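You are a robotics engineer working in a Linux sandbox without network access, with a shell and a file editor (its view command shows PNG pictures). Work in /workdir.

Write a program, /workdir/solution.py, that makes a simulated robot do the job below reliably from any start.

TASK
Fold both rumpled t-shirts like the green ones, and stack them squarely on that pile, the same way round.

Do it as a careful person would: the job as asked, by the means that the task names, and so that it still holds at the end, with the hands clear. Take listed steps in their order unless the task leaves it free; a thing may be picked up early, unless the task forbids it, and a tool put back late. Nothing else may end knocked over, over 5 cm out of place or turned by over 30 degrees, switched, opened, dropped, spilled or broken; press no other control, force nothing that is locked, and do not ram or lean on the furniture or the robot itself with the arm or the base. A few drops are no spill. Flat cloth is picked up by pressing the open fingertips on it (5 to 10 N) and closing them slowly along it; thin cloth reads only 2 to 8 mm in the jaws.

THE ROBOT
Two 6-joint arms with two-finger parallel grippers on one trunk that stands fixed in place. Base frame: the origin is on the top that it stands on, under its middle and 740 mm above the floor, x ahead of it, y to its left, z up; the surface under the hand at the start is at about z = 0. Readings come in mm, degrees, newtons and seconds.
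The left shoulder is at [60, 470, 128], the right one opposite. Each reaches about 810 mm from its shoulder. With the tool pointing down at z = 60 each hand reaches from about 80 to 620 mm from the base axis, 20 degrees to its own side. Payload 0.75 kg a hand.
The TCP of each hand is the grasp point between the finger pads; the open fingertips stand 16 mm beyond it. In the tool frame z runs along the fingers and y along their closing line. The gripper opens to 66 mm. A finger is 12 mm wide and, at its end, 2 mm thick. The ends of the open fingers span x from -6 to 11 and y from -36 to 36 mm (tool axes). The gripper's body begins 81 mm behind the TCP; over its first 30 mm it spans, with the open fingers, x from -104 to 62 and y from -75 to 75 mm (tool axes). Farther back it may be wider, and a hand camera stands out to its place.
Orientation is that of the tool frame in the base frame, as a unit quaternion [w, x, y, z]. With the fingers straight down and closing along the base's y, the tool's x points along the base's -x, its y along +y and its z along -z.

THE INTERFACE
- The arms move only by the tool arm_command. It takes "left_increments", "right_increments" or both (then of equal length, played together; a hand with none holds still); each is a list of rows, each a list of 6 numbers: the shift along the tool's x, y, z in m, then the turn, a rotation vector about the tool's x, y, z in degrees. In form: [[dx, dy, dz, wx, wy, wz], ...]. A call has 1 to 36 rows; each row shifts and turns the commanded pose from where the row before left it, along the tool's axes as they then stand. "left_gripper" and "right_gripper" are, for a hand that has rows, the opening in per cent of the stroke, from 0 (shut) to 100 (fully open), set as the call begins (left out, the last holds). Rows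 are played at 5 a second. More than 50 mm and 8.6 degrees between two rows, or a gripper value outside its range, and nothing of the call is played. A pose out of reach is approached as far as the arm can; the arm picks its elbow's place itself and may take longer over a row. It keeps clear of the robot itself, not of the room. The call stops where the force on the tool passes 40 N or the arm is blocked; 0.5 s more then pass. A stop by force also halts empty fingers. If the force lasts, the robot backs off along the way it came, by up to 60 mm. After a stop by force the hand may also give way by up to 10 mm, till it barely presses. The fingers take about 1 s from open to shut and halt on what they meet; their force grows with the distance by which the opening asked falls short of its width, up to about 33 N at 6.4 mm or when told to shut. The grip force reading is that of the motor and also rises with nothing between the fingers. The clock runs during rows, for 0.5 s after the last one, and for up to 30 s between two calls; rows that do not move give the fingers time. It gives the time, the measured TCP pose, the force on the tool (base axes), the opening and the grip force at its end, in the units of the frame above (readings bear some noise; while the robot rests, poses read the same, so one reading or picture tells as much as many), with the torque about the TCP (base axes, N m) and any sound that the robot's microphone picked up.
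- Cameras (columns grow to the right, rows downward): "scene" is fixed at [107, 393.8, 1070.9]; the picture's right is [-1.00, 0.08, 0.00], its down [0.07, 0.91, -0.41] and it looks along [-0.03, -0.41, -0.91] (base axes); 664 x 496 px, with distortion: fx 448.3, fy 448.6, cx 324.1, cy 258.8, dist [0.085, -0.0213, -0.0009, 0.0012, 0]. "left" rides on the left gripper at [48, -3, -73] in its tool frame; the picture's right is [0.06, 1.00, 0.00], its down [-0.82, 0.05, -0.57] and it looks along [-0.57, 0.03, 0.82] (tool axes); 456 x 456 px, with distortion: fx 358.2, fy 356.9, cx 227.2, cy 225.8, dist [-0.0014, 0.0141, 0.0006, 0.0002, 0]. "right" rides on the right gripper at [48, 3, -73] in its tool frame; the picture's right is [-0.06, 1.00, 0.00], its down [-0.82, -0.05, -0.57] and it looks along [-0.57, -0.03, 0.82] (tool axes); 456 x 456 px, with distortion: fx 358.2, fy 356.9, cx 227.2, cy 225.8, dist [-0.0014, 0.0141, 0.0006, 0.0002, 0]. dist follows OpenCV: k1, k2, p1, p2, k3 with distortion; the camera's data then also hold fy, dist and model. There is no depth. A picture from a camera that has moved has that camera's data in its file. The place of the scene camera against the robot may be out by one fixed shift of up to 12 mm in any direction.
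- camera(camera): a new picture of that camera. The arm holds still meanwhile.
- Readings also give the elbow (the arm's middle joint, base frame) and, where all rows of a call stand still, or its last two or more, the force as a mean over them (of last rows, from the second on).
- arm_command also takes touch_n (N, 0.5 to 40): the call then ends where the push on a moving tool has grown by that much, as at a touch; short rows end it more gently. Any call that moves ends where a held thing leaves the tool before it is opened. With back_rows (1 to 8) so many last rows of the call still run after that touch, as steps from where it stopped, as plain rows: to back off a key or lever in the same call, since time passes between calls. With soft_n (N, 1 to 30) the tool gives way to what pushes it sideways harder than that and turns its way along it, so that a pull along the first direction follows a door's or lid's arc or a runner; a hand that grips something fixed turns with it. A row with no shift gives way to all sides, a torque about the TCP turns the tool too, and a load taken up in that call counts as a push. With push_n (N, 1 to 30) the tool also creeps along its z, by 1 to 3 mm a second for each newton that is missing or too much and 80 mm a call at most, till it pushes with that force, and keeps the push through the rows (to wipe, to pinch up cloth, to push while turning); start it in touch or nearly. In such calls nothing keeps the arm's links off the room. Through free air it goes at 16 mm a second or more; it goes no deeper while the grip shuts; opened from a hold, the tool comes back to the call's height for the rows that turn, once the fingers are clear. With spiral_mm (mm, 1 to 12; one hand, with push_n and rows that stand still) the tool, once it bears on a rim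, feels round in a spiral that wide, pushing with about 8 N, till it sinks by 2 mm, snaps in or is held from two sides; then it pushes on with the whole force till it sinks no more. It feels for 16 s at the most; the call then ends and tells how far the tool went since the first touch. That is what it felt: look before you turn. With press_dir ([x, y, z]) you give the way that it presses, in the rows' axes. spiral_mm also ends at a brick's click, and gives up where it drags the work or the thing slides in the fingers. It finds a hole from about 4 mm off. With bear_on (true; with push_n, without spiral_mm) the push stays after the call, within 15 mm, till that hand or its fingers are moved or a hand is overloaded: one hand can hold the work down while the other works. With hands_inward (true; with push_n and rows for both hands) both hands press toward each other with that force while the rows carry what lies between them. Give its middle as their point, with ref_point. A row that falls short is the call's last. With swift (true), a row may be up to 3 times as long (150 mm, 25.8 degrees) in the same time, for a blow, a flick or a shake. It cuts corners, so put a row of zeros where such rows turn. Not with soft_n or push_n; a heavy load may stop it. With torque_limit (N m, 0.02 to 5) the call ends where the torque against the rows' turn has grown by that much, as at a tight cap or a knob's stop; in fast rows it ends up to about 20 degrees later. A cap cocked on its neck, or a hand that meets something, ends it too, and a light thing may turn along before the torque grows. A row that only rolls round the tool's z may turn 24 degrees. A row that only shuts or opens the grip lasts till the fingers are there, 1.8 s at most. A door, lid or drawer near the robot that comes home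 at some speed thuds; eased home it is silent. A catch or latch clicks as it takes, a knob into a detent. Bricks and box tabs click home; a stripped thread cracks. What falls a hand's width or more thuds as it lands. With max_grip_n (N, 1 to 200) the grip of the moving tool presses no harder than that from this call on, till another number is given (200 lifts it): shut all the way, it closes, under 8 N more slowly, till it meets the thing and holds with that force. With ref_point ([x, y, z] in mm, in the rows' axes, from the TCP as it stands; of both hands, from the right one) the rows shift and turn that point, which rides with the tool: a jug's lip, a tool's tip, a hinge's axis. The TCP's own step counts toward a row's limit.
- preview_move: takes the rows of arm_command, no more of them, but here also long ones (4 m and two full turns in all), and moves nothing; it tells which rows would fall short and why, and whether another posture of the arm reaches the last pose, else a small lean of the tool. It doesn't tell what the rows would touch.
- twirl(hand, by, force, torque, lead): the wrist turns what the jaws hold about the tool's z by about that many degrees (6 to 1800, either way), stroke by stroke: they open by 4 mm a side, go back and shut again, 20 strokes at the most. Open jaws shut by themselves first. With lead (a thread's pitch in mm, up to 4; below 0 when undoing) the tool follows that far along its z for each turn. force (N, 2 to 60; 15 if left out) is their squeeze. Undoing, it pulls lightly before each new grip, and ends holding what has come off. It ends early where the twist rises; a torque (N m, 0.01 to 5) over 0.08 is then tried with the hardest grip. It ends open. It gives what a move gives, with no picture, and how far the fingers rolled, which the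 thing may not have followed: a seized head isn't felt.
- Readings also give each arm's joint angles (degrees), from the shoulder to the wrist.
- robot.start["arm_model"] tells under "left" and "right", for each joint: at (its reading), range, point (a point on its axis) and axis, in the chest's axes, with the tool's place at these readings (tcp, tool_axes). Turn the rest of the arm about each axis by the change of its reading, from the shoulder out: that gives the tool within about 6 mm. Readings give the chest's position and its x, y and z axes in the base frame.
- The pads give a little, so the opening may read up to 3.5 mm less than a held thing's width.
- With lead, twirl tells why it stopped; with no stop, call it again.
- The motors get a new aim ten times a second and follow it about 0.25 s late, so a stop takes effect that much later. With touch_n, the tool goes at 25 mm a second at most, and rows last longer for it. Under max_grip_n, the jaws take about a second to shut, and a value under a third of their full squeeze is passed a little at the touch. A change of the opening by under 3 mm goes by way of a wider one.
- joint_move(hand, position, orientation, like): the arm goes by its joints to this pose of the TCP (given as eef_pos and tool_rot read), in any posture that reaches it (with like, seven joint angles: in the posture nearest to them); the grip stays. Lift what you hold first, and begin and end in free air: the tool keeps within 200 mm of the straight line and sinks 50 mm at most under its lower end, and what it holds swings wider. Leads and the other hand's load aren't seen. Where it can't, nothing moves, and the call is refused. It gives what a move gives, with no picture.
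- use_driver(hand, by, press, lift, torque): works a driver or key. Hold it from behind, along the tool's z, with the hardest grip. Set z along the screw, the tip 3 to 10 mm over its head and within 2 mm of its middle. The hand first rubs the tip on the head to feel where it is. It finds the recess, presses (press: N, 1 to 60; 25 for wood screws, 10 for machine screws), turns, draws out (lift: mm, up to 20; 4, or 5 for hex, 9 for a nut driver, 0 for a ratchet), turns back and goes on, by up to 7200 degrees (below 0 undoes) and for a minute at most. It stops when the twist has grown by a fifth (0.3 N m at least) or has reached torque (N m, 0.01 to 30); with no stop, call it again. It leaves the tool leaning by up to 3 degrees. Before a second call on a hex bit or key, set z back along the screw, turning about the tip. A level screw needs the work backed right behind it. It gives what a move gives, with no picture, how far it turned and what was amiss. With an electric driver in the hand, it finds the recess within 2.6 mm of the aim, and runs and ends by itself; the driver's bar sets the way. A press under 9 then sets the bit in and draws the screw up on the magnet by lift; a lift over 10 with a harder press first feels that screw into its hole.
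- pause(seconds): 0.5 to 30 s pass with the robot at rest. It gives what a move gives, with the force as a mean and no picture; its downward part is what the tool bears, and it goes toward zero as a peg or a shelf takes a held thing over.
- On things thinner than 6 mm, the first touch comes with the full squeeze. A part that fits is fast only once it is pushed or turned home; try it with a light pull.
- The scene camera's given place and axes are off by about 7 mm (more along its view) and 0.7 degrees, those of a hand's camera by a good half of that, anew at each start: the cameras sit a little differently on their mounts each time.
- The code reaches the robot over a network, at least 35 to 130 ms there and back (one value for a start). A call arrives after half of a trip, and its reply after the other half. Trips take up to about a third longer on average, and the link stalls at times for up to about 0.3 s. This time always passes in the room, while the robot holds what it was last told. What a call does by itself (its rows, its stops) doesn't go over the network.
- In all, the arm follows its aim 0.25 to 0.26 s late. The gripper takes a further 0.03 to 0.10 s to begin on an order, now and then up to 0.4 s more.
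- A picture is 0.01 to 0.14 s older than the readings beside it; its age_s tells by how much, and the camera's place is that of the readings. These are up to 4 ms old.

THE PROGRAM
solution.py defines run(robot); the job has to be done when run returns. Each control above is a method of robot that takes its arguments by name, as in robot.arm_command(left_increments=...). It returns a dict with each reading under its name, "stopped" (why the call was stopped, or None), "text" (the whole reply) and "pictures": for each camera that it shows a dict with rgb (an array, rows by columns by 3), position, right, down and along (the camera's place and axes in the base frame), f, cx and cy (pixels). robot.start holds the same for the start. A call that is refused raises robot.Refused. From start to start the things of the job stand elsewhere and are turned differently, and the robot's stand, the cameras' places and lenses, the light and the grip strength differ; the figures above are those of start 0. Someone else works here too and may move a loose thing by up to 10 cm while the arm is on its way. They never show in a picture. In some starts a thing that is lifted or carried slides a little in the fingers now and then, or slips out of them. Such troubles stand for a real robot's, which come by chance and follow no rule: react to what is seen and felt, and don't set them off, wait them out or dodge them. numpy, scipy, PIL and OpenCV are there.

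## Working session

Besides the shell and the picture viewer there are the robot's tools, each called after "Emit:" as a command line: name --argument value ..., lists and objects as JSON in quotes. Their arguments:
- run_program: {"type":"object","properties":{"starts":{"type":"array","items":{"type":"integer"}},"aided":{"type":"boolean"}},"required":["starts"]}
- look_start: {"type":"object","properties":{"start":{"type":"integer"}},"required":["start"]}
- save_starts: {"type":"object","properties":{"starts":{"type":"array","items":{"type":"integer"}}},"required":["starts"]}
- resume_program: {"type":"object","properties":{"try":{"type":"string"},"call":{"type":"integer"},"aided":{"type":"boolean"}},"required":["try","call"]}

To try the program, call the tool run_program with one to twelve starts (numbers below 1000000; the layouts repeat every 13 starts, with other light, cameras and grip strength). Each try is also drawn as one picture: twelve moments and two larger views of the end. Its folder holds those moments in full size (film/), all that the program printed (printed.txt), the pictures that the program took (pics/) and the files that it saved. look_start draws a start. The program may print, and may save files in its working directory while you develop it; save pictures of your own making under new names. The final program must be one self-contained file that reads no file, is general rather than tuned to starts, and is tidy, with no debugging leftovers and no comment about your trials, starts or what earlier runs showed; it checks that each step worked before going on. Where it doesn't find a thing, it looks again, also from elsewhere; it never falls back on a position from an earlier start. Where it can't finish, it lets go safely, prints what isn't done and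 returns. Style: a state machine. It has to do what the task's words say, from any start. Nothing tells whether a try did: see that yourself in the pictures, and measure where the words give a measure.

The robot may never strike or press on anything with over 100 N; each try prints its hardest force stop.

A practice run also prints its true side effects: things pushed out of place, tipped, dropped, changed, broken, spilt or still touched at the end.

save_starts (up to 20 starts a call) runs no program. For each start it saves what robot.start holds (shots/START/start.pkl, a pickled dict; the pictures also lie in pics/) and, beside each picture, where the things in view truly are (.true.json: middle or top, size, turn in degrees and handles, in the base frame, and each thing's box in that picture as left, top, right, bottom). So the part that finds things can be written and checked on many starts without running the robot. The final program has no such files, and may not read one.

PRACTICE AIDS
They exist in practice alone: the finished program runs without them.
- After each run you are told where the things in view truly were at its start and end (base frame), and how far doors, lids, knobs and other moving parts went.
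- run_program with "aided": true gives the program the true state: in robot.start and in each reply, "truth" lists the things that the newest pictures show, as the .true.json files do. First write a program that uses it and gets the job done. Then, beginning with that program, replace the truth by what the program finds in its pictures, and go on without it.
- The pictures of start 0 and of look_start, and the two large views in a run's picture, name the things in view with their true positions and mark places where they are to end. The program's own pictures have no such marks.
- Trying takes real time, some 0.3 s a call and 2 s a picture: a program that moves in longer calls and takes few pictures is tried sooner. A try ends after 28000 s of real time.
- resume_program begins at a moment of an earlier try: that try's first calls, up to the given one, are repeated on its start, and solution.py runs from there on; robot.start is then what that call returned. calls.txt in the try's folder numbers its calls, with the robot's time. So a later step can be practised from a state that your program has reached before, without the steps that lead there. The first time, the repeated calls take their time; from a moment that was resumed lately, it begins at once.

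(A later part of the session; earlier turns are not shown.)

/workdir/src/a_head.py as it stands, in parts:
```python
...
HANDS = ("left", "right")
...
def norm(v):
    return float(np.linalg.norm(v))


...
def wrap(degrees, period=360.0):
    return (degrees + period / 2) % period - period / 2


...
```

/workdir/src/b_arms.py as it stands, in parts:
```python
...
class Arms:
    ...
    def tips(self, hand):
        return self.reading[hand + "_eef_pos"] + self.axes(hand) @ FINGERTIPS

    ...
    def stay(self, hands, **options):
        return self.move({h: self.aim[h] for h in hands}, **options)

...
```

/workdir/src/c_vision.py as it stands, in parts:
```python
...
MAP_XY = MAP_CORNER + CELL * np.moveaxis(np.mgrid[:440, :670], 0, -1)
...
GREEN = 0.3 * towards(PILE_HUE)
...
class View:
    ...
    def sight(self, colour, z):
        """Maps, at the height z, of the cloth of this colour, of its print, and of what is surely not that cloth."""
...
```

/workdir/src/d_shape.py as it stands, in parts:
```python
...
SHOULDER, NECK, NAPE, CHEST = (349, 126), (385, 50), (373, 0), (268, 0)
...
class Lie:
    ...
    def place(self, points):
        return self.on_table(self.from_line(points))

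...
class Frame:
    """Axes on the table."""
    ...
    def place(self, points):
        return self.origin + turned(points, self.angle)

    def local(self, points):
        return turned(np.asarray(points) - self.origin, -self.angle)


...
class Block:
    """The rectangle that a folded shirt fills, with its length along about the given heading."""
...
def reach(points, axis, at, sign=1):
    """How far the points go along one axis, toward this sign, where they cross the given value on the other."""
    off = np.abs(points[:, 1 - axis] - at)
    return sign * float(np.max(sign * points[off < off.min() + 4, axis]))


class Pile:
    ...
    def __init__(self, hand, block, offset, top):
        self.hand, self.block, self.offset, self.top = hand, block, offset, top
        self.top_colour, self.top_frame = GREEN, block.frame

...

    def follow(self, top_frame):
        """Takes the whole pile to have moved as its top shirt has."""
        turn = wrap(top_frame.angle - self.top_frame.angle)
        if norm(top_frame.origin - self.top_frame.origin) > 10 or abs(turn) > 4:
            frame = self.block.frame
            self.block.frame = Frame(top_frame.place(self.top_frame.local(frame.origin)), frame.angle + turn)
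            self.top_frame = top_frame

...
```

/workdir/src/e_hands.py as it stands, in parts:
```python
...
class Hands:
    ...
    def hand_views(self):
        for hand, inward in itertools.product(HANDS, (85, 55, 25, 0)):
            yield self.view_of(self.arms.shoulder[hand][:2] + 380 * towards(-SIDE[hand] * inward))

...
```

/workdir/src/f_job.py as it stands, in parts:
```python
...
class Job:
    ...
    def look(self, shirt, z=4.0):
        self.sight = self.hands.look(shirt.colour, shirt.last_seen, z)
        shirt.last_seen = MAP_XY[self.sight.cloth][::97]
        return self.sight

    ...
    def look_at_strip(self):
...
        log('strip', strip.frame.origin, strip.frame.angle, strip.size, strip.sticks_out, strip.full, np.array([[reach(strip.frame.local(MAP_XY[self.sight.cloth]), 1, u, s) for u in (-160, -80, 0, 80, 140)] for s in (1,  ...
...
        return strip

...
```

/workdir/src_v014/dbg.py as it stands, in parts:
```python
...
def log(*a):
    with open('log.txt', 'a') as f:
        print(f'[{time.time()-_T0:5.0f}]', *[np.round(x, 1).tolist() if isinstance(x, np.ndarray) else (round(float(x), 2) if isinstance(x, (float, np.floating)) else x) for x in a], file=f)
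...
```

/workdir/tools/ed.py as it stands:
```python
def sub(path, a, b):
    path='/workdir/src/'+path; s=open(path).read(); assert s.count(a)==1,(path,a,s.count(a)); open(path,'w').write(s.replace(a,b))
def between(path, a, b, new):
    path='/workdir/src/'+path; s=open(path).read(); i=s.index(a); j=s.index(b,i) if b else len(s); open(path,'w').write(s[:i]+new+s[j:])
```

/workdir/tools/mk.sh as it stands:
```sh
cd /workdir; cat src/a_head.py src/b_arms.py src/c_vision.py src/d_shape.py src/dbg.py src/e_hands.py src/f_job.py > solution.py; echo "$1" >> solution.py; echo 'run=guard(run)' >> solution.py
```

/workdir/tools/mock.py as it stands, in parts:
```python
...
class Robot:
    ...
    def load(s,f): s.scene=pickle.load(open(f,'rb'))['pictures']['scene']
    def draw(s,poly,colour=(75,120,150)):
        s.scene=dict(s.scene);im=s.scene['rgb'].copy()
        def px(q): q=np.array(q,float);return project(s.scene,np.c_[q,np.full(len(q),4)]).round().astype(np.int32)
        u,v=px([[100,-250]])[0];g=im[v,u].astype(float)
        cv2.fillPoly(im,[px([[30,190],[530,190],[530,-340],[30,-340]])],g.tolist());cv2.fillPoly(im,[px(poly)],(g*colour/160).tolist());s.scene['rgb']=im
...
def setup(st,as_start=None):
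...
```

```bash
            raise Missed("the print on the pile is not to be seen")
        on_map = scene.print_centre(GREEN, top)
        if on_map is not None and norm(near - on_map) < 45:
            self.eyes.learn(hand, near, near - on_map, 4.0)
        cloth = above.sight(GREEN, top - 12).main_part().cloth
        block = min((Block(cloth, angle) for angle in (0, 90, 180, 270)), key=lambda b: b.frame.local(chest)[0])
        self.pile = arms.obstacle = Pile(hand, block, near - chest, top)
        log('pile', self.pile.frame().origin, block.frame.angle, block.size, 'top', top, 'off', near - chest, 'near', near, 'map', on_map, block.frame.local(chest))
        return self.next_shirt

    def pile_on_map(self):
        return np.array([self.eyes.for_map(self.pile.hand, corner) for corner in self.pile.corners()])

    def next_shirt(self):
        if not self.waiting or len(self.stacked) >= LIMIT:
            return self.finish
        self.shirt = self.waiting.pop(0)
        return self.make_room

    def make_room(self):
        """Draws a shirt that waits its turn out of the work area."""
        for shirt in self.waiting:
            sight = self.look(shirt, 15.0)
            intruding = MAP_XY[sight.cloth & filled([WORK_AREA])]
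            if len(intruding) * CELL ** 2 > 600 and shirt.pulls < 3:
                centre = MAP_XY[sight.cloth].mean(axis=0)
                hand = self.arms.nearest_hand(centre)
                self.hands.pinch({hand: Grip(centre, 0.0, 55.0)}, sight, shirt.colour, care=0.0, thickness=25.0, hover=80.0)
                goal = np.array([360.0, np.clip(centre[1] + SIDE[hand] * (np.ptp(intruding[:, 1]) + 40), -510, 510)])
                way = [pose(goal + self.hands.offset[hand], z, self.arms.aim[hand][3]) for z in (55.0, 35.0)]
                self.hands.carry({hand: [self.arms.at_height(hand, 55.0), *way]})
                self.hands.let_go({hand: np.zeros(2)}, gap=55.0)
                shirt.last_seen = shirt.last_seen + goal - centre
                shirt.pulls += 1
                return self.make_room
        return self.assess

    # -------- spreading a shirt out

    def assess(self):
        """Sees how open the shirt lies, and picks the step that brings it nearer to lying flat and face down."""
        shirt, sight = self.shirt, self.look(self.shirt)
        if shirt.lays >= MOST_LAYS:
            self.faults.append("a shirt would not lie flat")
            return self.finish
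        if area(sight.cloth) < 0.42 * area(filled([PATTERN])) or area(sight.cloth & filled([self.pile_on_map()])) > 3000:
            return self.unfurl
        shirt.frame, overlap = fit_open(sight)
        local = shirt.frame.local(MAP_XY[sight.cloth])
        collar = min(reach(local, 0, side * NECK[1]) - reach(local, 0, side * SHOULDER[1]) for side in (1, -1))
        widths = [reach(local, 1, along) - reach(local, 1, along, -1) for along in (30, 120, 200)]
        lengths = [reach(local, 0, side * NECK[1]) - reach(local, 0, side * SHOULDER[1], -1) for side in (1, -1)]
        sleeves = [np.max(side * local[:, 1]) - HEM[1] for side in (1, -1)]
        log('open?', overlap, shirt.frame.origin, shirt.frame.angle, 'print', area(sight.printed), 'collar', collar, 'widths', np.array(widths), 'lengths', np.array(lengths), 'sleeves', np.array(sleeves))
        if overlap < 0.8 or collar < 15:
            return self.open_out
        if area(sight.printed) > 500 or abs(wrap(shirt.frame.angle - BOARD_HEADING)) > 15 or not shirt.spreads:
            return self.spread
        if min(widths) < 2 * HEM[1] - 28 or min(lengths) < NECK[0] - 28:
            return self.spread if shirt.spreads < 3 else self.unfurl
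        if min(sleeves) < 22 and shirt.spreads < 3:
            return self.spread
        shirt.sides_folded = shirt.spreads = 0
        return self.fold_side

    def fresh(self, xy):
        """Whether no grip has been tried at this place since the shirt was last laid down."""
        return all(norm(xy - tried) > 35 for tried in self.hands.tried)

    def take_by_tip(self):
        arms, hands = self.arms, self.hands
        options = []
        for tip, inward, share in corners_of(self.sight) + [(deepest(self.sight.cloth), towards(0), 1.0)]:
            hand = arms.nearest_hand(tip)
            grip = {hand: Grip(tip + 12 * inward, heading(inward) + 90, 44.0)}
            cramped = sum(max(0, by) for by in (240 - arms.radius(hand, tip), abs(tip[1]) - 530, 170 - norm(tip), 4 * (tip[0] - FAR_LIMIT)))
            options.append((share + hands.postures(grip, 0.2)[1] / 10000 + cramped / 200 - self.fresh(tip), hand, grip))
        _, hand, grip = min(options, key=lambda o: o[0])
        hands.pinch(grip, self.sight, self.shirt.colour, care=0.2, thickness=6.0, hover=55.0)
        return hand

    def take_off_pile(self):
        hand, level = self.pile.hand, self.pile.top
        sight = self.look(self.shirt, level + 20)
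        grip = {hand: Grip(deepest(sight.cloth & filled([self.pile_on_map()])), 0.0)}
        self.hands.pinch(grip, sight, self.shirt.colour, care=0.0, level=level, thickness=20.0, hover=80.0, push=4.0)
        self.hands.carry({hand: self.arms.at_height(hand, level + 380)})
        return hand

    def unfurl(self):
        """Hangs the shirt from a tip, takes what hung lowest with the other hand, and lays it out between both."""
        arms, hands, colour = self.arms, self.hands, self.shirt.colour
        self.shirt.opened = self.shirt.spreads = 0
        on_pile = area(self.sight.cloth & filled([self.pile_on_map()])) > 0.4 * area(self.sight.cloth)
        hand = self.take_off_pile() if on_pile else self.take_by_tip()
        for turn in range(3):
            other = OTHER[hand]
            self.trail(hand)
            sight = self.eyes.view("scene").sight(colour, 4.0).main_part()
            holder = self.eyes.for_map(hand, arms.tips(hand))
            tips = [c for c in corners_of(sight) if SIDE[hand] * (holder[1] - c[0][1]) > 100]
            if not tips:
                raise Setback("the shirt's far tip is not to be seen")
            tip, inward, _ = max(tips, key=lambda c: norm(c[0] - holder))
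            hands.pinch({other: Grip(tip + 14 * inward, heading(inward) + 90, 44.0)}, sight, colour, care=0.2)
            span = norm(arms.tips("left") - arms.tips("right"))
            log('span', span)
            if span > 385 - 60 * turn or turn == 2:
                break
            hands.let_go({hand: np.zeros(2)}, gap=55.0)
            hand = other
        turn = 90 - heading(arms.tips("left") - arms.tips("right"))
        self.lay({h: arms.aim[h][3] + turn for h in HANDS}, span - 10, 300.0, 175.0, MIDDLE + 25, {h: np.zeros(2) for h in HANDS})
        return self.assess

    def trail(self, hand):
        """Lifts the shirt clear of the table and draws it out along it, so that its lowest tip lies farthest off."""
        arms, other = self.arms, OTHER[hand]
        high, low = {"left": ((300, -160), (145, 220)), "right": ((200, 100), (335, -285))}[hand]
        twist = arms.aim[hand][3] - arms.bearing(hand, arms.aim[hand])
        away = self.hands.rest(other, evenly(WORK_AREA, 60.0))
        way = [arms.at_height(hand, max(260.0, arms.aim[hand][2])), pose(high, 500.0, arms.bearing(hand, high) + twist, 70.0)]
        self.hands.carry({hand: way, other: [away, away]}, [hand], swing=True, speed=330, swift=True, wait=1)
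        self.hands.carry({hand: pose(low, 120.0, arms.bearing(hand, low) + twist)})

    def laid_down(self, where):
        self.shirt.last_seen = evenly(where, 50.0)
        self.shirt.lays += 1
        self.hands.tried.clear()

    def lay(self, yaws, span, height, end, middle, wipes):
        """Stretches the shirt between the hands and draws it back over the table's edge, till they are at x = end."""
        arms, hands = self.arms, self.hands

        def abreast(x, y, z, width, lean=20.0):
            poses = {}
            for h in HANDS:
                xy = self.eyes.for_arm(h, (x, y + SIDE[h] * width / 2))
                poses[h] = pose(xy, z, np.clip(yaws[h], arms.bearing(h, xy) - 160, arms.bearing(h, xy) + 160), lean)
            return poses

        def through(*stations):
            return {h: [station[h] for station in stations] for h in HANDS}

        centre = (arms.aim["left"][:2] + arms.aim["right"][:2]) / 2
        hands.carry(through({h: arms.at_height(h, max(110.0, arms.aim[h][2])) for h in HANDS},
                            abreast(max(centre[0], 300.0), MIDDLE - 20, height, span - 25)))
        hands.carry({h: arms.shifted(h, (0, SIDE[h] * 35)) for h in HANDS}, touch_n=7, speed=25)
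        width = norm(self.eyes.for_map("left", arms.tips("left")) - self.eyes.for_map("right", arms.tips("right"))) - 4
        log('stretched', span, width)
        hands.carry(through(abreast(BEYOND_EDGE, MIDDLE, height - 50, width), abreast(BEYOND_EDGE - 10, MIDDLE, 110.0, width),
                            abreast(end + 60, middle, 35.0, width, 12.0), abreast(end, middle, 12.0, width, 12.0)))
        hands.let_go(wipes)
        self.laid_down(WORK_AREA)

    def hold_and_lay(self, points, inward_heading, span, height, end):
        """Takes the shirt by two points of its edge, each with the direction into the cloth, and lays it out."""
        choices = []
        for pair in (points, points[::-1]):
            grips = {h: Grip(xy + 16 * inward, heading(inward) + 90) for h, (xy, inward) in zip(HANDS, pair)}
            turn = wrap(heading(pair[0][0] - pair[1][0]) - 90)
            choices.append((self.hands.postures(grips, 0.7)[1] + 0.5 * turn ** 2, grips, pair))
        _, grips, pair = min(choices, key=lambda c: c[0])
        self.hands.pinch(grips, self.sight, self.shirt.colour, care=0.7)
        line = self.arms.tips("left")[:2] - self.arms.tips("right")[:2]
        yaws = {}
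        for h, (_, inward) in zip(HANDS, pair):
            relative = wrap(heading(inward) - heading(-SIDE[h] * line))
            wanted = -SIDE[h] * 90 + np.sign(relative) * (90 - inward_heading)
            yaws[h] = self.arms.aim[h][3] + wrap(wanted - heading(inward))
        self.lay(yaws, span, height, end, MIDDLE, {h: -22 * towards(-SIDE[h] * inward_heading) for h in HANDS})

    def open_out(self):
        """Lays a doubled shirt out again, by its hem if both corners show, or else by what brings them to light."""
        lie = find_lies(self.sight)[0]
        corners = [c for c in corners_of(self.sight) if self.fresh(c[0])]
        self.shirt.opened += 1

        def showing(point):
            near = [c for c in corners if norm(c[0] - lie.place(point)) < 50]
            return min(near, key=lambda c: norm(c[0] - lie.place(point)) + 150 * c[2])[:2] if near else None

        hems, cuffs = [showing(p) for p in both_sides(HEM)], [showing(p) for p in both_sides(CUFF_TOP)]
        log('lie', lie.score, 'hems', [h and h[0].tolist() for h in hems], [h and h[0].tolist() for h in cuffs])
        holds = [(hems, 45, 2 * HEM[1] - 45, 410.0, NEAR_LIMIT), (cuffs, 70, 2 * CUFF_TOP[1] - 70, 340.0, 150.0),
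                 ([hems[0], cuffs[0]], 45, 270.0, 400.0, 130.0), ([hems[1], cuffs[1]], 45, 270.0, 400.0, 130.0)]
        for points, *how in holds if lie.score > 0.65 and self.shirt.opened <= 4 else ():
            if all(points) and norm(points[0][0] - points[1][0]) > 110:
                self.hold_and_lay(points, *how)
                return self.assess
        return self.unfurl

    def spread(self):
        """Takes the open shirt by its shoulders and drapes it, face down, along the table beside the pile."""
        arms, hands, frame = self.arms, self.hands, self.shirt.frame
        board = Frame((BOARD_X, min(self.pile_on_map()[:, 1].min() - 20, WORK_AREA[:, 1].max()) - NECK[0]), BOARD_HEADING)
        local = frame.local(MAP_XY[self.sight.cloth])
        face = -1 if area(self.sight.printed) > 500 else 1
        hold = np.clip(min(side * reach(local, 1, SHOULDER[0] - 24, side) for side in (1, -1)) - 14, 118, P.get('hold', 136))
        choices = []
        for side in (1, -1):
            asides = {h: side * SIDE[h] * hold for h in HANDS}
            grips = {h: edge_grip(frame.place((reach(local, 0, v), v)), -frame.ahead, 27.0, slant=3.0) for h, v in asides.items()}
            line = 90 + wrap(frame.angle + side * 90 - 90)
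            choices.append((hands.postures(grips, 1.5)[1] + 1e6 * (abs(line - 90) > 110), grips, line, board.angle + side * face * 90))
        _, grips, line, new_line = min(choices, key=lambda c: c[0])
        log('spread hold', hold, line, new_line, board.origin)
        hands.pinch(grips, self.sight, self.shirt.colour, care=1.5)
        yaws = {h: arms.aim[h][3] - line - wrap(arms.aim[h][3] - line, 180.0) for h in HANDS}

        def stations(width, *rows):
            ways = {h: [] for h in HANDS}
            for (centre, z, angle), h in itertools.product(rows, HANDS):
                xy = self.eyes.for_arm(h, centre + SIDE[h] * width / 2 * towards(angle))
                # Low down, a hand that reaches over the pile stands upright to keep off it.
                lean = np.interp(z, (60, 250), (0, 32)) if h == self.pile.hand and xy[0] > centre[0] else 27 + 5 * SIDE[h]
                ways[h].append(pose(xy, hands.floor[h] + z, yaws[h] + angle, lean))
            return ways

        drop = np.interp(hold, (NECK[1], SHOULDER[1], CUFF_TOP[1]), (NECK[0], SHOULDER[0], CUFF_TOP[0])) - 27
        hands.carry(stations(2 * hold - 14, (frame.place((drop - 70, 0)), 130, line), (HANGING_PLACE, drop + 60, (line + new_line) / 2),
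                             (board.place((60, -25)), drop + 50, new_line)))
        hands.trace(stations(2 * hold - 4, (board.place((-30, -5)), drop + 25, new_line)), wait=2)
        drape = ((40, drop - 70), (drop - 55, 130), (drop - 14, 55), (drop, 10))
        hands.trace(stations(2 * hold - 4, *[(board.place((along, 0)), z, new_line) for along, z in drape]), speed=200)
        hands.let_go({h: 32 * board.ahead for h in HANDS})
        self.laid_down(board.place(PATTERN))
        self.shirt.spreads += 1
        return self.assess

    # -------- folding

    def fold_side(self):
        """Takes a cuff and the corner of the hem below it, and turns that side over onto the back."""
        arms, hands, shirt = self.arms, self.hands, self.shirt
        side = (-1, 1)[shirt.sides_folded]
        shirt.frame = frame = side_frame(self.look(shirt), shirt.frame, side)
        log('frame', frame.origin, frame.angle)
        local = frame.local(MAP_XY[self.sight.cloth])
        crease = self.pile.block.size[1] / 2 + 3
        if shirt.sides_folded:
            first_crease = [-reach(local, 1, along, -1) for along in (20, 110, 200, 290)]
            log('other side', np.array(first_crease))
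            if max(abs(c - crease) for c in first_crease) > 35:
                raise Setback("the first side did not stay folded")
        inward = -side * frame.aside
        grips = {h: edge_grip(frame.place((along, reach(local, 1, along, side))), inward, 30.0, gap=36.0, slant=3.0, follow=1.2)
                 for h, along in zip(HANDS, (CUFF_TOP[0] - 18, 22.0))}
        hands.pinch(grips, self.sight, shirt.colour, care=2.0)
        ways = {}
        for h, grip in grips.items():
            at_cuff = h == "left"
            flap = side * frame.local(grip.held)[1] - crease - (0 if at_cuff else 4)
            height = hands.floor[h] + 15 + 5 * shirt.sides_folded * at_cuff
            end = arms.tipped(h, grip.held + 2 * flap * inward + hands.offset[h], height, arms.aim[h][3], arms.tilt(h) - 25 * inward)
            ways[h] = arc(arms.measured(h), end, 0.62 * flap + 18)
        hands.trace(ways, speed=160)
        hands.let_go({h: 30 * inward for h in HANDS})
        shirt.sides_folded += 1
        return self.fold_side if shirt.sides_folded < 2 else self.swing_strip

    def look_at_strip(self):
        strip = Block(self.look(self.shirt, 8.0).cloth, self.shirt.frame.angle)
        log('strip', strip.frame.origin, strip.frame.angle, strip.size, strip.sticks_out, strip.full, np.array([[reach(strip.frame.local(MAP_XY[self.sight.cloth]), 1, u, s) for u in (-160, -80, 0, 80, 140)] for s in (1, -1)]))
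        if np.abs(strip.size - (NAPE[0], self.pile.block.size[1])).max() > 30 or strip.sticks_out > 30 or strip.full < 0.9:
            raise Setback("the sides are not folded straight")
        return strip

    def swing_strip(self):
        """Slides the strip round under the open fingertips, to where both hands get at its shoulders."""
        arms, hands = self.arms, self.hands
        frame = self.look_at_strip().frame
        spots = {h: (SIDE[h] * 135.0, 0.0) for h in HANDS}
        hands.touch_down({h: Grip(frame.place(spots[h]), frame.angle + 90, STROKE) for h in HANDS}, self.sight, self.shirt.colour,
                         thickness=12.0, hover=45.0, push=3.0)
        turn = wrap(STRIP_HEADING - frame.angle)
        ways = {h: [] for h in HANDS}
        for share, h in itertools.product((0.1, 0.4, 0.7, 1), HANDS):
            goal = Frame(frame.origin + share * (STRIP_PLACE - frame.origin), frame.angle + share * turn)
            ways[h].append(arms.shifted(h, goal.place(1.04 * np.array(spots[h])) - frame.place(spots[h])) + [0, 0, 0, share * turn, 0, 0])
        hands.press(ways, 3.0, speed=80)
        arms.move({h: arms.shifted(h, z=70) for h in HANDS})
        self.shirt.frame = Frame(STRIP_PLACE, STRIP_HEADING)
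        return self.fold_in_half

    def fold_in_half(self):
        """Takes the strip by its shoulders, draws it away from the trunk, and turns its upper half over onto the lower."""
        arms, hands = self.arms, self.hands
        frame = self.look_at_strip().frame

        def hem_of(points):
            return np.median([reach(points, 0, aside, -1) for aside in (-50, 0, 50)])

        local = frame.local(MAP_XY[self.sight.cloth])
        hem, neck = hem_of(local), local[:, 0].max()
        grips = {}
        for h in HANDS:
            aside = reach(local, 1, neck - 70, SIDE[h]) - SIDE[h] * 20
            grips[h] = edge_grip(frame.place((reach(local, 0, aside), aside)), -frame.ahead, 33.0, gap=42.0, slant=3.0, follow=1.0)
        hands.pinch(grips, self.sight, self.shirt.colour, care=3.0, thickness=8.0, push=5.0, twists=(-130, 130))
        start = {h: arms.measured(h) for h in HANDS}
        hands.carry({h: [arms.shifted(h, along * frame.ahead - 2 * SIDE[h] * frame.aside, up) for along, up in ((25, 35), (125, 115))]
                     for h in HANDS}, speed=150)
        towed = self.eyes.view("scene").sight(self.shirt.colour, 8.0).cloth & morph(self.sight.cloth, cv2.MORPH_DILATE, 40)
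        local = frame.local(MAP_XY[towed])
        drawn = hem_of(local) - hem
        log('drawn', drawn)
        sides = [reach(local, 1, hem + drawn + 45, side) for side in (1, -1)]
        middle = np.mean(sides) if np.ptp(sides) > self.pile.block.size[1] - 30 else 0.0
        drawn = np.clip(drawn, 125, 185)
        overlap = np.clip(2 * self.pile.block.size[0] + 26 - (neck - hem), 14, 24)
        ways = {}
        for h, grip in grips.items():
            along, aside = frame.local(grip.held)
            end = frame.place((drawn + hem - overlap + neck - along, middle + aside - SIDE[h])) + hands.offset[h]
            end = arms.tipped(h, end, hands.floor[h] + 20, arms.aim[h][3], arms.tilt(h) + 12 * frame.ahead)
            ways[h] = arc(start[h] + np.r_[drawn * frame.ahead, 0, 0, 0, 0], end, 115.0)[1:]
        log('half', hem, neck, overlap, 'drawn', drawn, middle, {h: frame.local(g.held).round().tolist() for h, g in grips.items()})
        hands.trace(ways, speed=170)
        hands.let_go({h: -40 * frame.ahead for h in HANDS})
        self.shirt.frame = Frame(frame.origin, frame.angle + 180)
        return self.stack

    # -------- stacking

    def flaw(self, packet, sight):
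        """What keeps this folded shirt from being like those on the pile, or None."""
        if np.abs(packet.size - self.pile.block.size - 7).max() > 21:
            return "is not the size of the green ones"
        if packet.sticks_out > 14 or packet.full < 0.92:
            return "is not folded square"
        if area(sight.printed) < 2500 or abs(packet.frame.local(MAP_XY[sight.printed].mean(axis=0))[1]) > 22:
            return "does not show its front in the middle"
        return None

    def refold(self):
        """Whether the shirt may be folded once more."""
        self.shirt.refolds += 1
        return self.shirt.refolds <= MOST_REFOLDS

    def stack(self):
        """Takes the folded shirt by both sides near its open end, and drapes it onto the pile from the far edge."""
        arms, hands, pile = self.arms, self.hands, self.pile
        top = self.view_pile(pile.top_colour, pile.top).sight(pile.top_colour, pile.top - 12).main_part()
        log('pile again', Block(top.cloth, pile.top_frame.angle).frame.origin - pile.top_frame.origin, Block(top.cloth, pile.top_frame.angle).size)
        pile.follow(Block(top.cloth, pile.top_frame.angle).frame)
        packet = Block(self.look(self.shirt, 12.0).cloth, self.shirt.frame.angle)
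        log('packet', packet.frame.origin, packet.frame.angle, packet.size, packet.sticks_out, packet.full, self.flaw(packet, self.sight))
        if self.flaw(packet, self.sight) and (self.refold() or packet.size.max() > 260):
            return self.unfurl
        frame, goal = packet.frame, pile.frame()
        local = frame.local(MAP_XY[self.sight.cloth])
        along = packet.size[0] / 2 - 48
        grips = {h: edge_grip(frame.place((along, reach(local, 1, along, -SIDE[h]))), SIDE[h] * frame.aside,
                              33.0, gap=45.0, slant=11.0, follow=0.7) for h in HANDS}
        hands.pinch(grips, self.sight, self.shirt.colour, rock=12.0, care=10.0, thickness=12.0, hover=45.0, push=5.0, twists=(-70, 115))
        turn, drop = wrap(goal.angle - frame.angle), along + packet.size[0] / 2
        start, tilts = dict(arms.aim), {h: arms.tilt(h) for h in HANDS}

        def stations(*rows):
            ways = {h: [] for h in HANDS}
            for (back, up), h in itertools.product(rows, HANDS):
                place = goal.place(frame.local(grips[h].held) - (back * drop, 0))
                p = arms.tipped(h, place + hands.offset[h] - hands.offset[pile.hand], pile.top + 18 + up * drop,
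                                start[h][3] + turn, turned(tilts[h], turn))
                # At full stretch the far arm cannot tip its hand sideways.
                ways[h].append(p if h == pile.hand else pose(p, *p[2:5]))
            return ways

        hands.carry({h: [arms.shifted(h, -0.1 * drop * frame.ahead, 0.5 * drop),
                         arms.shifted(h, -0.6 * drop * frame.ahead, pile.top + drop + 65)] for h in HANDS}, speed=150)
        hands.trace(stations((0.35, 1.35)), speed=170)
        if P.get('peek'): peek(self, 'scene')
        hands.trace(stations((0.75, 1.15)), speed=120, wait=1)
        hands.trace(stations((0.62, 0.7), (0.3, 0.45), (0.05, 0.2), (0, 0.05), (0, 0)), speed=120)
        if P.get('peek'): peek(self, 'scene')
        hands.let_go({h: -35 * SIDE[h] * goal.aside for h in HANDS}, gap=26.0)
        self.laid_down(self.pile_on_map())
        return self.check_stack

    def check_stack(self):
        pile, colour = self.pile, self.shirt.colour
        self.hands.park(self.shirt.last_seen, [OTHER[pile.hand]])
        height = pile.top + pile.SHIRT_HEIGHT
        sight = self.view_pile(colour, height).sight(colour, height - 12).main_part()
        block = Block(sight.cloth, pile.block.frame.angle)
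        flaw = self.flaw(block, sight)
        if np.abs(turned(block.corners() - pile.block.corners(), -pile.block.frame.angle)).max() > 26:
            flaw = "does not lie squarely on the pile"
        log('stacked', pile.block.frame.local(block.frame.origin), wrap(block.frame.angle - pile.block.frame.angle), block.size, block.sticks_out, block.full, flaw)
        if flaw and self.refold():
            return self.assess
        if flaw:
            self.faults.append(f"a stacked shirt {flaw}")
        pile.add(colour, block)
        self.stacked.append(self.shirt)
        return self.next_shirt

    # -------- setbacks and the end

    def after_setback(self, state, why):
        log('SETBACK', repr(why))
        self.setbacks.append((state, why))
        return self.recover if len(self.setbacks) <= MOST_SETBACKS + 2 else None

    def recover(self):
        """Puts down what the hands hold, and goes back to the step that can mend things."""
        state, why = next(s for s in reversed(self.setbacks) if s[0] != self.recover)
        if P.get('peeks'): peek(self, 'scene')
        low = all(self.arms.tips(h)[2] < 60 for h in HANDS)
        self.hands.set_down(HANGING_PLACE)
        if len(self.setbacks) >= MOST_SETBACKS or state == self.finish:
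            self.faults.append(str(why))
            return self.finish
        if state in (self.survey, self.measure_pile):
            return self.survey
        if state == self.make_room:
            return state
        again = (isinstance(why, Missed) or low) and [s for s, _ in self.setbacks[-3:]].count(state) < 3
        return state if again and state in (self.fold_side, self.swing_strip, self.fold_in_half, self.stack) else self.assess

    def finish(self):
        self.hands.park(evenly(self.pile_on_map() if self.pile else WORK_AREA, 30.0))
        if P.get('peeks'): peek(self, 'scene')
        return None

    def report(self):
        if len(self.stacked) < 2:
            print(f"Not done: only {len(self.stacked)} of the 2 shirts folded and stacked.")
        for fault in self.faults:
            print(f"Not done: {fault}.")


def run(robot):
    robot = Spy(robot)
    if RESUME:
        job, state = RESUME(robot) if callable(RESUME) else restore(robot, RESUME)
    else:
        job = Job(robot)
        state = job.survey
    while state:
        log('STATE', state.__name__)
        dump(job, state)
        P['peek'] = P.get('peeks', {}).get(state.__name__, 0)
        try:
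            state = state()
        except (Blocked, Setback, robot.Refused) as why:
            state = job.after_setback(state, why)
        if (robot.last['clock'] > MAXCLOCK or state and state.__name__ in P.get('stop', ())) and state and state not in (job.finish, job.recover, job.check_stack):
            state = job.finish
    job.report()
E
cat > /tmp/e.py <<'E'
exec(open('/workdir/tools/ed.py').read())
sub('f_job.py','''                self.scene_print = self.eyes.view("scene")\n''','')
sub('c_vision.py','''class View:''','''def deepest(mask):
    """The place that lies farthest inside a map's cloth."""
    return MAP_XY.reshape(-1, 2)[np.argmax(ndimage.distance_transform_edt(mask))]


class View:''')
E
python /tmp/e.py; cat /tmp/m4.py; grep -h "open?" runs/014*/log.txt | awk '$0~/print 0.0/' | cut -c9-200 | head -30
```

```text
import sys;sys.path.insert(0,'/workdir/tools')
from mock import *
G,r,J,go=setup(7,13)
fs=sorted(glob.glob('/workdir/runs/007_start7/rec/*scene.pkl'));r.load(fs[0])
for s in 'survey measure_pile next_shirt make_room assess unfurl'.split(): go(s)
r.load(fs[-1]);go('assess');go('open_out')
open? 0.66 [64.9, -38.3] -11.89 print 0.0 widths [0] extent [-2.8, -111.2] [370.9, 155.0]
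open? 0.93 [71.5, -21.8] -10.27 print 0.0 widths [288.5, 289.8, 291.6] extent [-1.0, -182.7] [392.1, 186.8]
open? 0.89 [250.2, -158.2] 87.24 print 0.0 widths [292.3, 292.7, 292.4] extent [-5.6, -186.9] [376.7, 197.9]
open? 0.6 [310.5, -187.2] 100.31 print 0.0 widths [0] extent [-60.7, -128.4] [398.4, 156.2]
open? 0.72 [427.4, -47.0] -175.03 print 0.0 widths [291.3, 293.5, 289.7] extent [5.4, -223.2] [295.8, 226.7]
open? 0.88 [95.2, -74.1] -2.07 print 0.0 widths [280.5, 284.9, 307.8] extent [-3.4, -189.8] [369.6, 222.4]
open? 0.93 [280.1, -174.2] 91.49 print 0.0 widths [286.5, 290.4, 292.1] extent [-4.2, -183.8] [383.7, 226.7]
open? 0.89 [220.5, -172.8] 83.56 print 0.0 widths [280.0, 281.4, 282.0] extent [-3.1, -175.8] [378.2, 200.3]
open? 0.45 [304.1, -181.8] 103.33 print 0.0 widths [0] extent [4.6, -123.9] [330.4, 139.7]
open? 0.61 [321.1, 114.9] -101.78 print 0.0 widths [0] extent [-51.3, -172.3] [402.4, 132.1]
open? 0.71 [439.7, -52.8] 178.69 print 0.0 widths [290.5, 292.3, 294.3] extent [6.7, -230.4] [293.0, 229.8]
open? 0.71 [439.5, -92.7] 174.71 print 0.0 widths [287.4, 287.2, 282.3] extent [2.9, -207.8] [312.2, 200.5]
open? 0.91 [207.6, -163.8] 83.82 print 0.0 widths [282.1, 284.5, 289.3] extent [-2.2, -152.8] [387.3, 221.4]
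open? 0.86 [450.2, -30.8] -176.69 print 0.0 widths [294.0, 293.5, 291.0] extent [-1.7, -227.3] [355.7, 229.3]
open? 0.93 [232.6, -213.3] 88.03 print 0.0 widths [294.0, 292.6, 294.2] extent [-2.1, -169.6] [388.1, 208.3]
open? 0.78 [465.0, -28.6] -178.69 print 0.0 widths [294.4, 292.3, 294.2] extent [1.5, -227.3] [302.8, 230.8]
open? 0.89 [76.7, -51.7] -2.49 print 0.0 widths [278.7, 281.0, 280.9] extent [-6.7, -213.6] [382.9, 163.0]
open? 0.92 [469.4, -39.8] 178.66 print 0.0 widths [294.2, 292.5, 294.4] extent [-1.4, -227.2] [370.5, 235.1]
open? 0.96 [252.0, -160.2] 87.05 print 0.0 widths [291.2, 292.7, 293.2] extent [-2.6, -223.4] [382.5, 227.6]
open? 0.49 [66.6, -164.7] 17.37 print 0.0 widths [0] extent [-3.9, -90.6] [380.9, 80.5]
open? 0.53 [278.5, 156.6] -95.28 print 0.0 widths [0] extent [-19.9, -119.4] [425.2, 154.0]
open? 0.73 [425.7, -40.1] -177.39 print 0.0 widths [287.2, 292.9, 284.6] extent [3.2, -157.2] [320.0, 221.2]
open? 0.86 [206.5, -163.0] 78.06 print 0.0 widths [280.2, 283.8, 309.6] extent [-2.9, -169.1] [372.9, 169.0]
open? 0.68 [416.0, -44.7] -177.18 print 0.0 widths [0] extent [4.7, -226.3] [288.6, 227.9]
open? 0.9 [228.4, -185.7] 83.61 print 0.0 widths [281.6, 285.6, 284.7] extent [-2.9, -194.7] [379.3, 179.9]
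open? 0.83 [76.8, -24.6] -6.35 print 0.0 widths [279.0, 280.9, 293.7] extent [-1.8, -189.2] [359.3, 161.3]
open? 0.9 [245.5, -162.8] 89.85 print 0.0 widths [274.0, 288.0, 290.0] extent [-5.0, -185.8] [382.9, 200.2]
open? 0.72 [436.0, -44.2] -174.76 print 0.0 widths [289.9, 292.3, 291.9] extent [5.6, -228.2] [293.5, 230.6]
open? 0.9 [217.1, -186.1] 81.03 print 0.0 widths [283.6, 285.4, 316.9] extent [-7.8, -193.9] [380.4, 212.2]
open? 0.48 [81.4, -164.7] 18.3 print 0.0 widths [0] extent [-5.5, -82.2] [363.7, 90.1]
```

```bash
cd /workdir && cat > /tmp/e.py <<'E'
exec(open('/workdir/tools/ed.py').read())
between('d_shape.py','    def follow(self, top_frame)',None,'''    def follow(self, top_block):
        """Takes the whole pile to have moved as its top shirt has."""
        old, new, frame = self.top_block.frame, top_block.frame, self.block.frame
        turn = wrap(new.angle - old.angle)
        if (norm(new.origin - old.origin) > 10 or abs(turn) > 4) and norm(top_block.size - self.top_block.size) < 15:
            self.top_block = top_block
            self.block.frame = Frame(new.place(old.local(frame.origin)), frame.angle + turn)

    def add(self, colour, block):
        self.top_colour, self.top_block = colour, block
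        self.top += self.SHIRT_HEIGHT
''')
sub('d_shape.py','self.top_colour, self.top_frame = GREEN, block.frame','self.top_colour, self.top_block = GREEN, block')
between('f_job.py',"        log('pile again'","        packet = Block",'''        log('pile again', Block(top.cloth, pile.block.frame.angle).frame.origin - pile.top_block.frame.origin, Block(top.cloth, pile.block.frame.angle).size)
        pile.follow(Block(top.cloth, pile.block.frame.angle))
''')
sub('f_job.py','''        low = all(self.arms.tips(h)[2] < 60 for h in HANDS)\n''','')
between('f_job.py','        again = (isinstance','    def finish','''        checks_first = state in (self.swing_strip, self.fold_in_half, self.stack)
        may_repeat = checks_first or (state == self.fold_side and isinstance(why, Missed))
        return state if may_repeat and [s for s, _ in self.setbacks[-4:]].count(state) < 4 else self.assess

''')
between('f_job.py','    def look_at_strip','    def swing_strip','''    def find_strip(self):
        """The frame of the shirt if it lies as a straight strip, or else None."""
        strip = Block(self.look(self.shirt, 8.0).cloth, self.shirt.frame.angle)
        log('strip', strip.frame.origin, strip.frame.angle, strip.size, strip.sticks_out, strip.full, np.array([[reach(strip.frame.local(MAP_XY[self.sight.cloth]), 1, u, s) for u in (-160, -80, 0, 80, 140)] for s in (1, -1)]))
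        sized = np.abs(strip.size - (NAPE[0], self.pile.block.size[1])).max() < 30
        return strip.frame if sized and strip.sticks_out < 30 and strip.full > 0.9 else None

''')
s=open('/workdir/src/f_job.py').read().replace('''        frame = self.look_at_strip().frame
''','''        frame = self.find_strip()
        if frame is None:
            return self.assess
''');open('/workdir/src/f_job.py','w').write(s)
E
python /tmp/e.py; sh tools/mk.sh "LIMIT=2;MAXCLOCK=700"
cat > /tmp/m3.py <<'E'
import sys;sys.path.insert(0,'/workdir/tools')
from mock import *
G,r,J,go=setup(7,13)
fs=sorted(glob.glob('/workdir/runs/007_start7/rec/*scene.pkl'));r.load(fs[0])
for s in 'survey measure_pile next_shirt'.split(): go(s)
J.pile.block=G['Block'](G['filled']([np.array([[256,208],[444,208],[444,380],[256,380]])]),180);J.pile.offset*=0;J.pile.top=float(sys.argv[1]) if len(sys.argv)>1 else 36;J.flaw=lambda *a:None;J.pile.follow=lambda b:0
B=G['Frame']((222,-197),85)
for F in (G['Frame']((440,-47),182),G['Frame']((65,-55),0),B):
  for up in (0,1):
    r.load(fs[0]);r.draw(F.place(G['PATTERN']),(150,140,40));J.shirt.colour=J.waiting[0].colour;go('assess')
    if up: J.sight.printed[200:220,300:320]=True
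    go('spread');os.system('grep "] pinch " log.txt|tail -1')
F=B
r.load(fs[0]);r.draw(F.place(G['PATTERN']),(150,140,40));go('assess');go('fold_side')
r.load(fs[0]);r.draw(F.place(np.maximum(G['PATTERN'],[-9,-88])),(150,140,40));go('fold_side')
S=np.array([[0,90],[365,90],[385,50],[385,-50],[365,-90],[0,-90]])
r.load(fs[0]);r.draw(F.place(S),(150,140,40));go('swing_strip')
r.load(fs[0]);r.draw(J.shirt.frame.place(S-[190,0]),(150,140,40));go('fold_in_half')
r.load(fs[0]);r.draw(J.shirt.frame.place([[-150,88],[42,88],[42,-88],[-150,-88]]),(150,140,40));go('stack')
J.shirt.colour=G['GREEN'];go('check_stack')
J.setbacks.append((J.stack,G['Setback']('x')));J.arms.stay(['left'],jaws={'left':0});go('recover')
print(len(list(J.hands.hand_views())))
go('finish')
E
python /tmp/m3.py 63; python /tmp/m4.py
```

```text
[    2] pinch {'left': [102.0, 79.0, 22.0, -88.0, 0.0, 3.0], 'right': [107.0, -194.0, 22.0, 92.0, 1.0, -3.0]} 38.75
[    4] pinch {'left': [103.0, 82.0, 22.0, -88.0, 0.0, 3.0], 'right': [107.0, -193.0, 22.0, 92.0, 1.0, -3.0]} 42.37
[    5] pinch {'left': [405.0, 84.0, 22.0, -90.0, -2.0, -2.0], 'right': [404.0, -190.0, 22.0, 90.0, -2.0, 2.0]} 41.9
[    7] pinch {'left': [406.0, 79.0, 22.0, -90.0, -2.0, -2.0], 'right': [405.0, -192.0, 22.0, 90.0, -2.0, 2.0]} 39.2
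[    8] pinch {'left': [390.0, 123.0, 22.0, -5.0, 2.0, -2.0], 'right': [117.0, 154.0, 22.0, 130.0, 19.0, 23.0]} 80.82
[   10] pinch {'left': [390.0, 124.0, 22.0, -5.0, 2.0, -2.0], 'right': [115.0, 151.0, 22.0, 130.0, 19.0, 23.0]} 81.93
survey -> measure_pile sim 1 cpu 0.3
measure_pile -> next_shirt sim 9 cpu 0.8
next_shirt -> make_room sim 0 cpu 0.0
assess -> spread sim 2 cpu 0.3
   WARN clear 90 strain 15 twist 121 roll 0 {'left': [360.0, -239.0, 343.0, -185.0, 89.0, -0.0], 'right': [92.0, -217.0, 343.0, -5.0, -1.0, 0.0]}
   WARN clear 72 strain 2 twist 120 roll 0 {'left': [361.0, -168.0, 248.0, -185.0, 56.0, -0.0], 'right': [93.0, -146.0, 248.0, -5.0, 11.0, -0.0]}
spread -> assess sim 24 cpu 1.2
assess -> spread sim 4 cpu 0.3
   WARN clear 3 strain 0 twist 128 roll 0 {'left': [115.0, 77.0, 130.0, -5.0, 32.0, -0.0], 'right': [380.0, 50.0, 130.0, 175.0, 22.0, 0.0]}
spread -> assess sim 24 cpu 1.2
assess -> spread sim 4 cpu 0.4
   WARN clear 2 strain 0 twist 128 roll 0 {'left': [115.0, 76.0, 130.0, -5.0, 32.0, 0.0], 'right': [379.0, 49.0, 130.0, 175.0, 22.0, -0.0]}
spread -> assess sim 23 cpu 1.1
assess -> spread sim 4 cpu 0.4
   WARN clear 90 strain 15 twist 121 roll 0 {'left': [358.0, -241.0, 343.0, -185.0, 90.0, 0.0], 'right': [91.0, -218.0, 343.0, -5.0, -1.0, -0.0]}
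   WARN clear 72 strain 6 twist 120 roll 0 {'left': [363.0, -177.0, 248.0, -185.0, 58.0, 0.0], 'right': [92.0, -147.0, 248.0, -5.0, 11.0, 0.0]}
spread -> assess sim 24 cpu 1.1
assess -> fold_side sim 4 cpu 0.4
   WARN clear -14 strain 0 twist 99 roll 26 {'left': [385.0, -157.0, 369.0, -5.0, 75.0, 0.0], 'right': [124.0, -131.0, 369.0, 175.0, 22.0, 0.0]}
   WARN clear 111 strain 15 twist 95 roll 0 {'left': [360.0, -240.0, 343.0, -5.0, 90.0, 0.0], 'right': [91.0, -214.0, 345.0, 175.0, 0.0, 0.0]}
   WARN clear 100 strain 6 twist 91 roll 0 {'left': [363.0, -176.0, 248.0, -5.0, 58.0, 0.0], 'right': [92.0, -144.0, 251.0, 175.0, 12.0, 0.0]}
   WARN clear -26 strain 0 twist 91 roll 0 {'left': [383.0, 48.0, 130.0, -5.0, 12.0, 0.0], 'right': [110.0, 77.0, 133.0, 175.0, 22.0, 0.0]}
spread -> assess sim 24 cpu 1.1
assess -> fold_side sim 4 cpu 0.4
   WARN clear -13 strain 0 twist 311 roll 26 {'left': [128.0, -129.0, 369.0, 175.0, 50.0, 0.0], 'right': [382.0, -156.0, 369.0, 355.0, 22.0, 0.0]}
   WARN clear 22 strain 0 twist 322 roll 0 {'left': [95.0, -217.0, 343.0, 180.0, 65.0, 0.0], 'right': [358.0, -240.0, 344.0, 360.0, 22.0, -0.0]}
   WARN clear 23 strain 0 twist 321 roll 0 {'left': [96.0, -147.0, 248.0, 180.0, 34.0, 0.0], 'right': [360.0, -170.0, 250.0, 360.0, 22.0, -0.0]}
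   WARN clear -31 strain 0 twist 312 roll 0 {'left': [115.0, 77.0, 130.0, 180.0, 32.0, -0.0], 'right': [378.0, 51.0, 132.0, 360.0, 22.0, -0.0]}
   WARN clear 100 strain 0 twist 301 roll 0 {'left': [118.0, 118.0, 55.0, 180.0, 32.0, -0.0], 'right': [381.0, 92.0, 56.0, 360.0, 22.0, -0.0]}
   WARN clear 104 strain 0 twist 299 roll 0 {'left': [120.0, 132.0, 10.0, 180.0, 27.0, -0.0], 'right': [382.0, 105.0, 11.0, 360.0, 23.0, -0.0]}
   WARN clear 108 strain 0 twist 299 roll 0 {'left': [120.0, 132.0, 10.0, 180.0, 27.0, -0.0], 'right': [382.0, 105.0, 11.0, 360.0, 23.0, -0.0]}
   WARN clear 49 strain 0 twist 292 roll 0 {'left': [121.0, 148.0, 10.0, -175.0, 27.0, -0.0], 'right': [383.0, 121.0, 11.0, 5.0, 27.0, -0.0]}
spread -> assess sim 37 cpu 1.2
assess -> fold_side sim 4 cpu 0.4
fold_side -> fold_side sim 18 cpu 0.9
fold_side -> swing_strip sim 20 cpu 0.9
swing_strip -> fold_in_half sim 15 cpu 0.8
fold_in_half -> stack sim 23 cpu 0.9
   WARN clear 31 strain 1 twist 76 roll 23 {'left': [352.0, 348.0, 276.0, 0.0, 9.0, -21.0], 'right': [351.0, 233.0, 276.0, -0.0, 79.0, 0.0]}
   WARN clear 78 strain 12 twist 66 roll 23 {'left': [411.0, 348.0, 247.0, 0.0, 8.0, -22.0], 'right': [410.0, 233.0, 247.0, -0.0, 81.0, -0.0]}
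   WARN clear 78 strain 8 twist 65 roll 23 {'left': [392.0, 348.0, 182.0, 0.0, 8.0, -22.0], 'right': [391.0, 233.0, 181.0, -0.0, 73.0, -0.0]}
stack -> check_stack sim 30 cpu 1.3
check_stack -> assess sim 5 cpu 0.3
recover -> stack sim 5 cpu 0.1
8
finish -> None sim 1 cpu 0.0
survey -> measure_pile sim 1 cpu 0.4
measure_pile -> next_shirt sim 9 cpu 0.8
next_shirt -> make_room sim 0 cpu 0.0
make_room -> make_room sim 12 cpu 0.5
assess -> unfurl sim 1 cpu 0.1
   WARN clear -16 strain 0 twist 13 roll 29 {'right': [162.0, 119.0, 32.0, 93.0, 39.0, 9.0]}
unfurl -> assess sim 51 cpu 1.9
   WARN clear 211 strain 0 twist 47 roll 0 {'left': [380.0, 470.0, 200.0, 0.0, 0.0, 0.0], 'right': [380.0, -470.0, 200.0, 0.0, 0.0, 0.0]}
assess -> open_out sim 3 cpu 0.4
   WARN clear 193 strain 0 twist 82 roll 0 {'left': [431.0, 69.0, 410.0, 30.0, 47.0, 0.0], 'right': [428.0, -226.0, 410.0, -45.0, 29.0, 0.0]}
open_out -> assess sim 21 cpu 1.9
```

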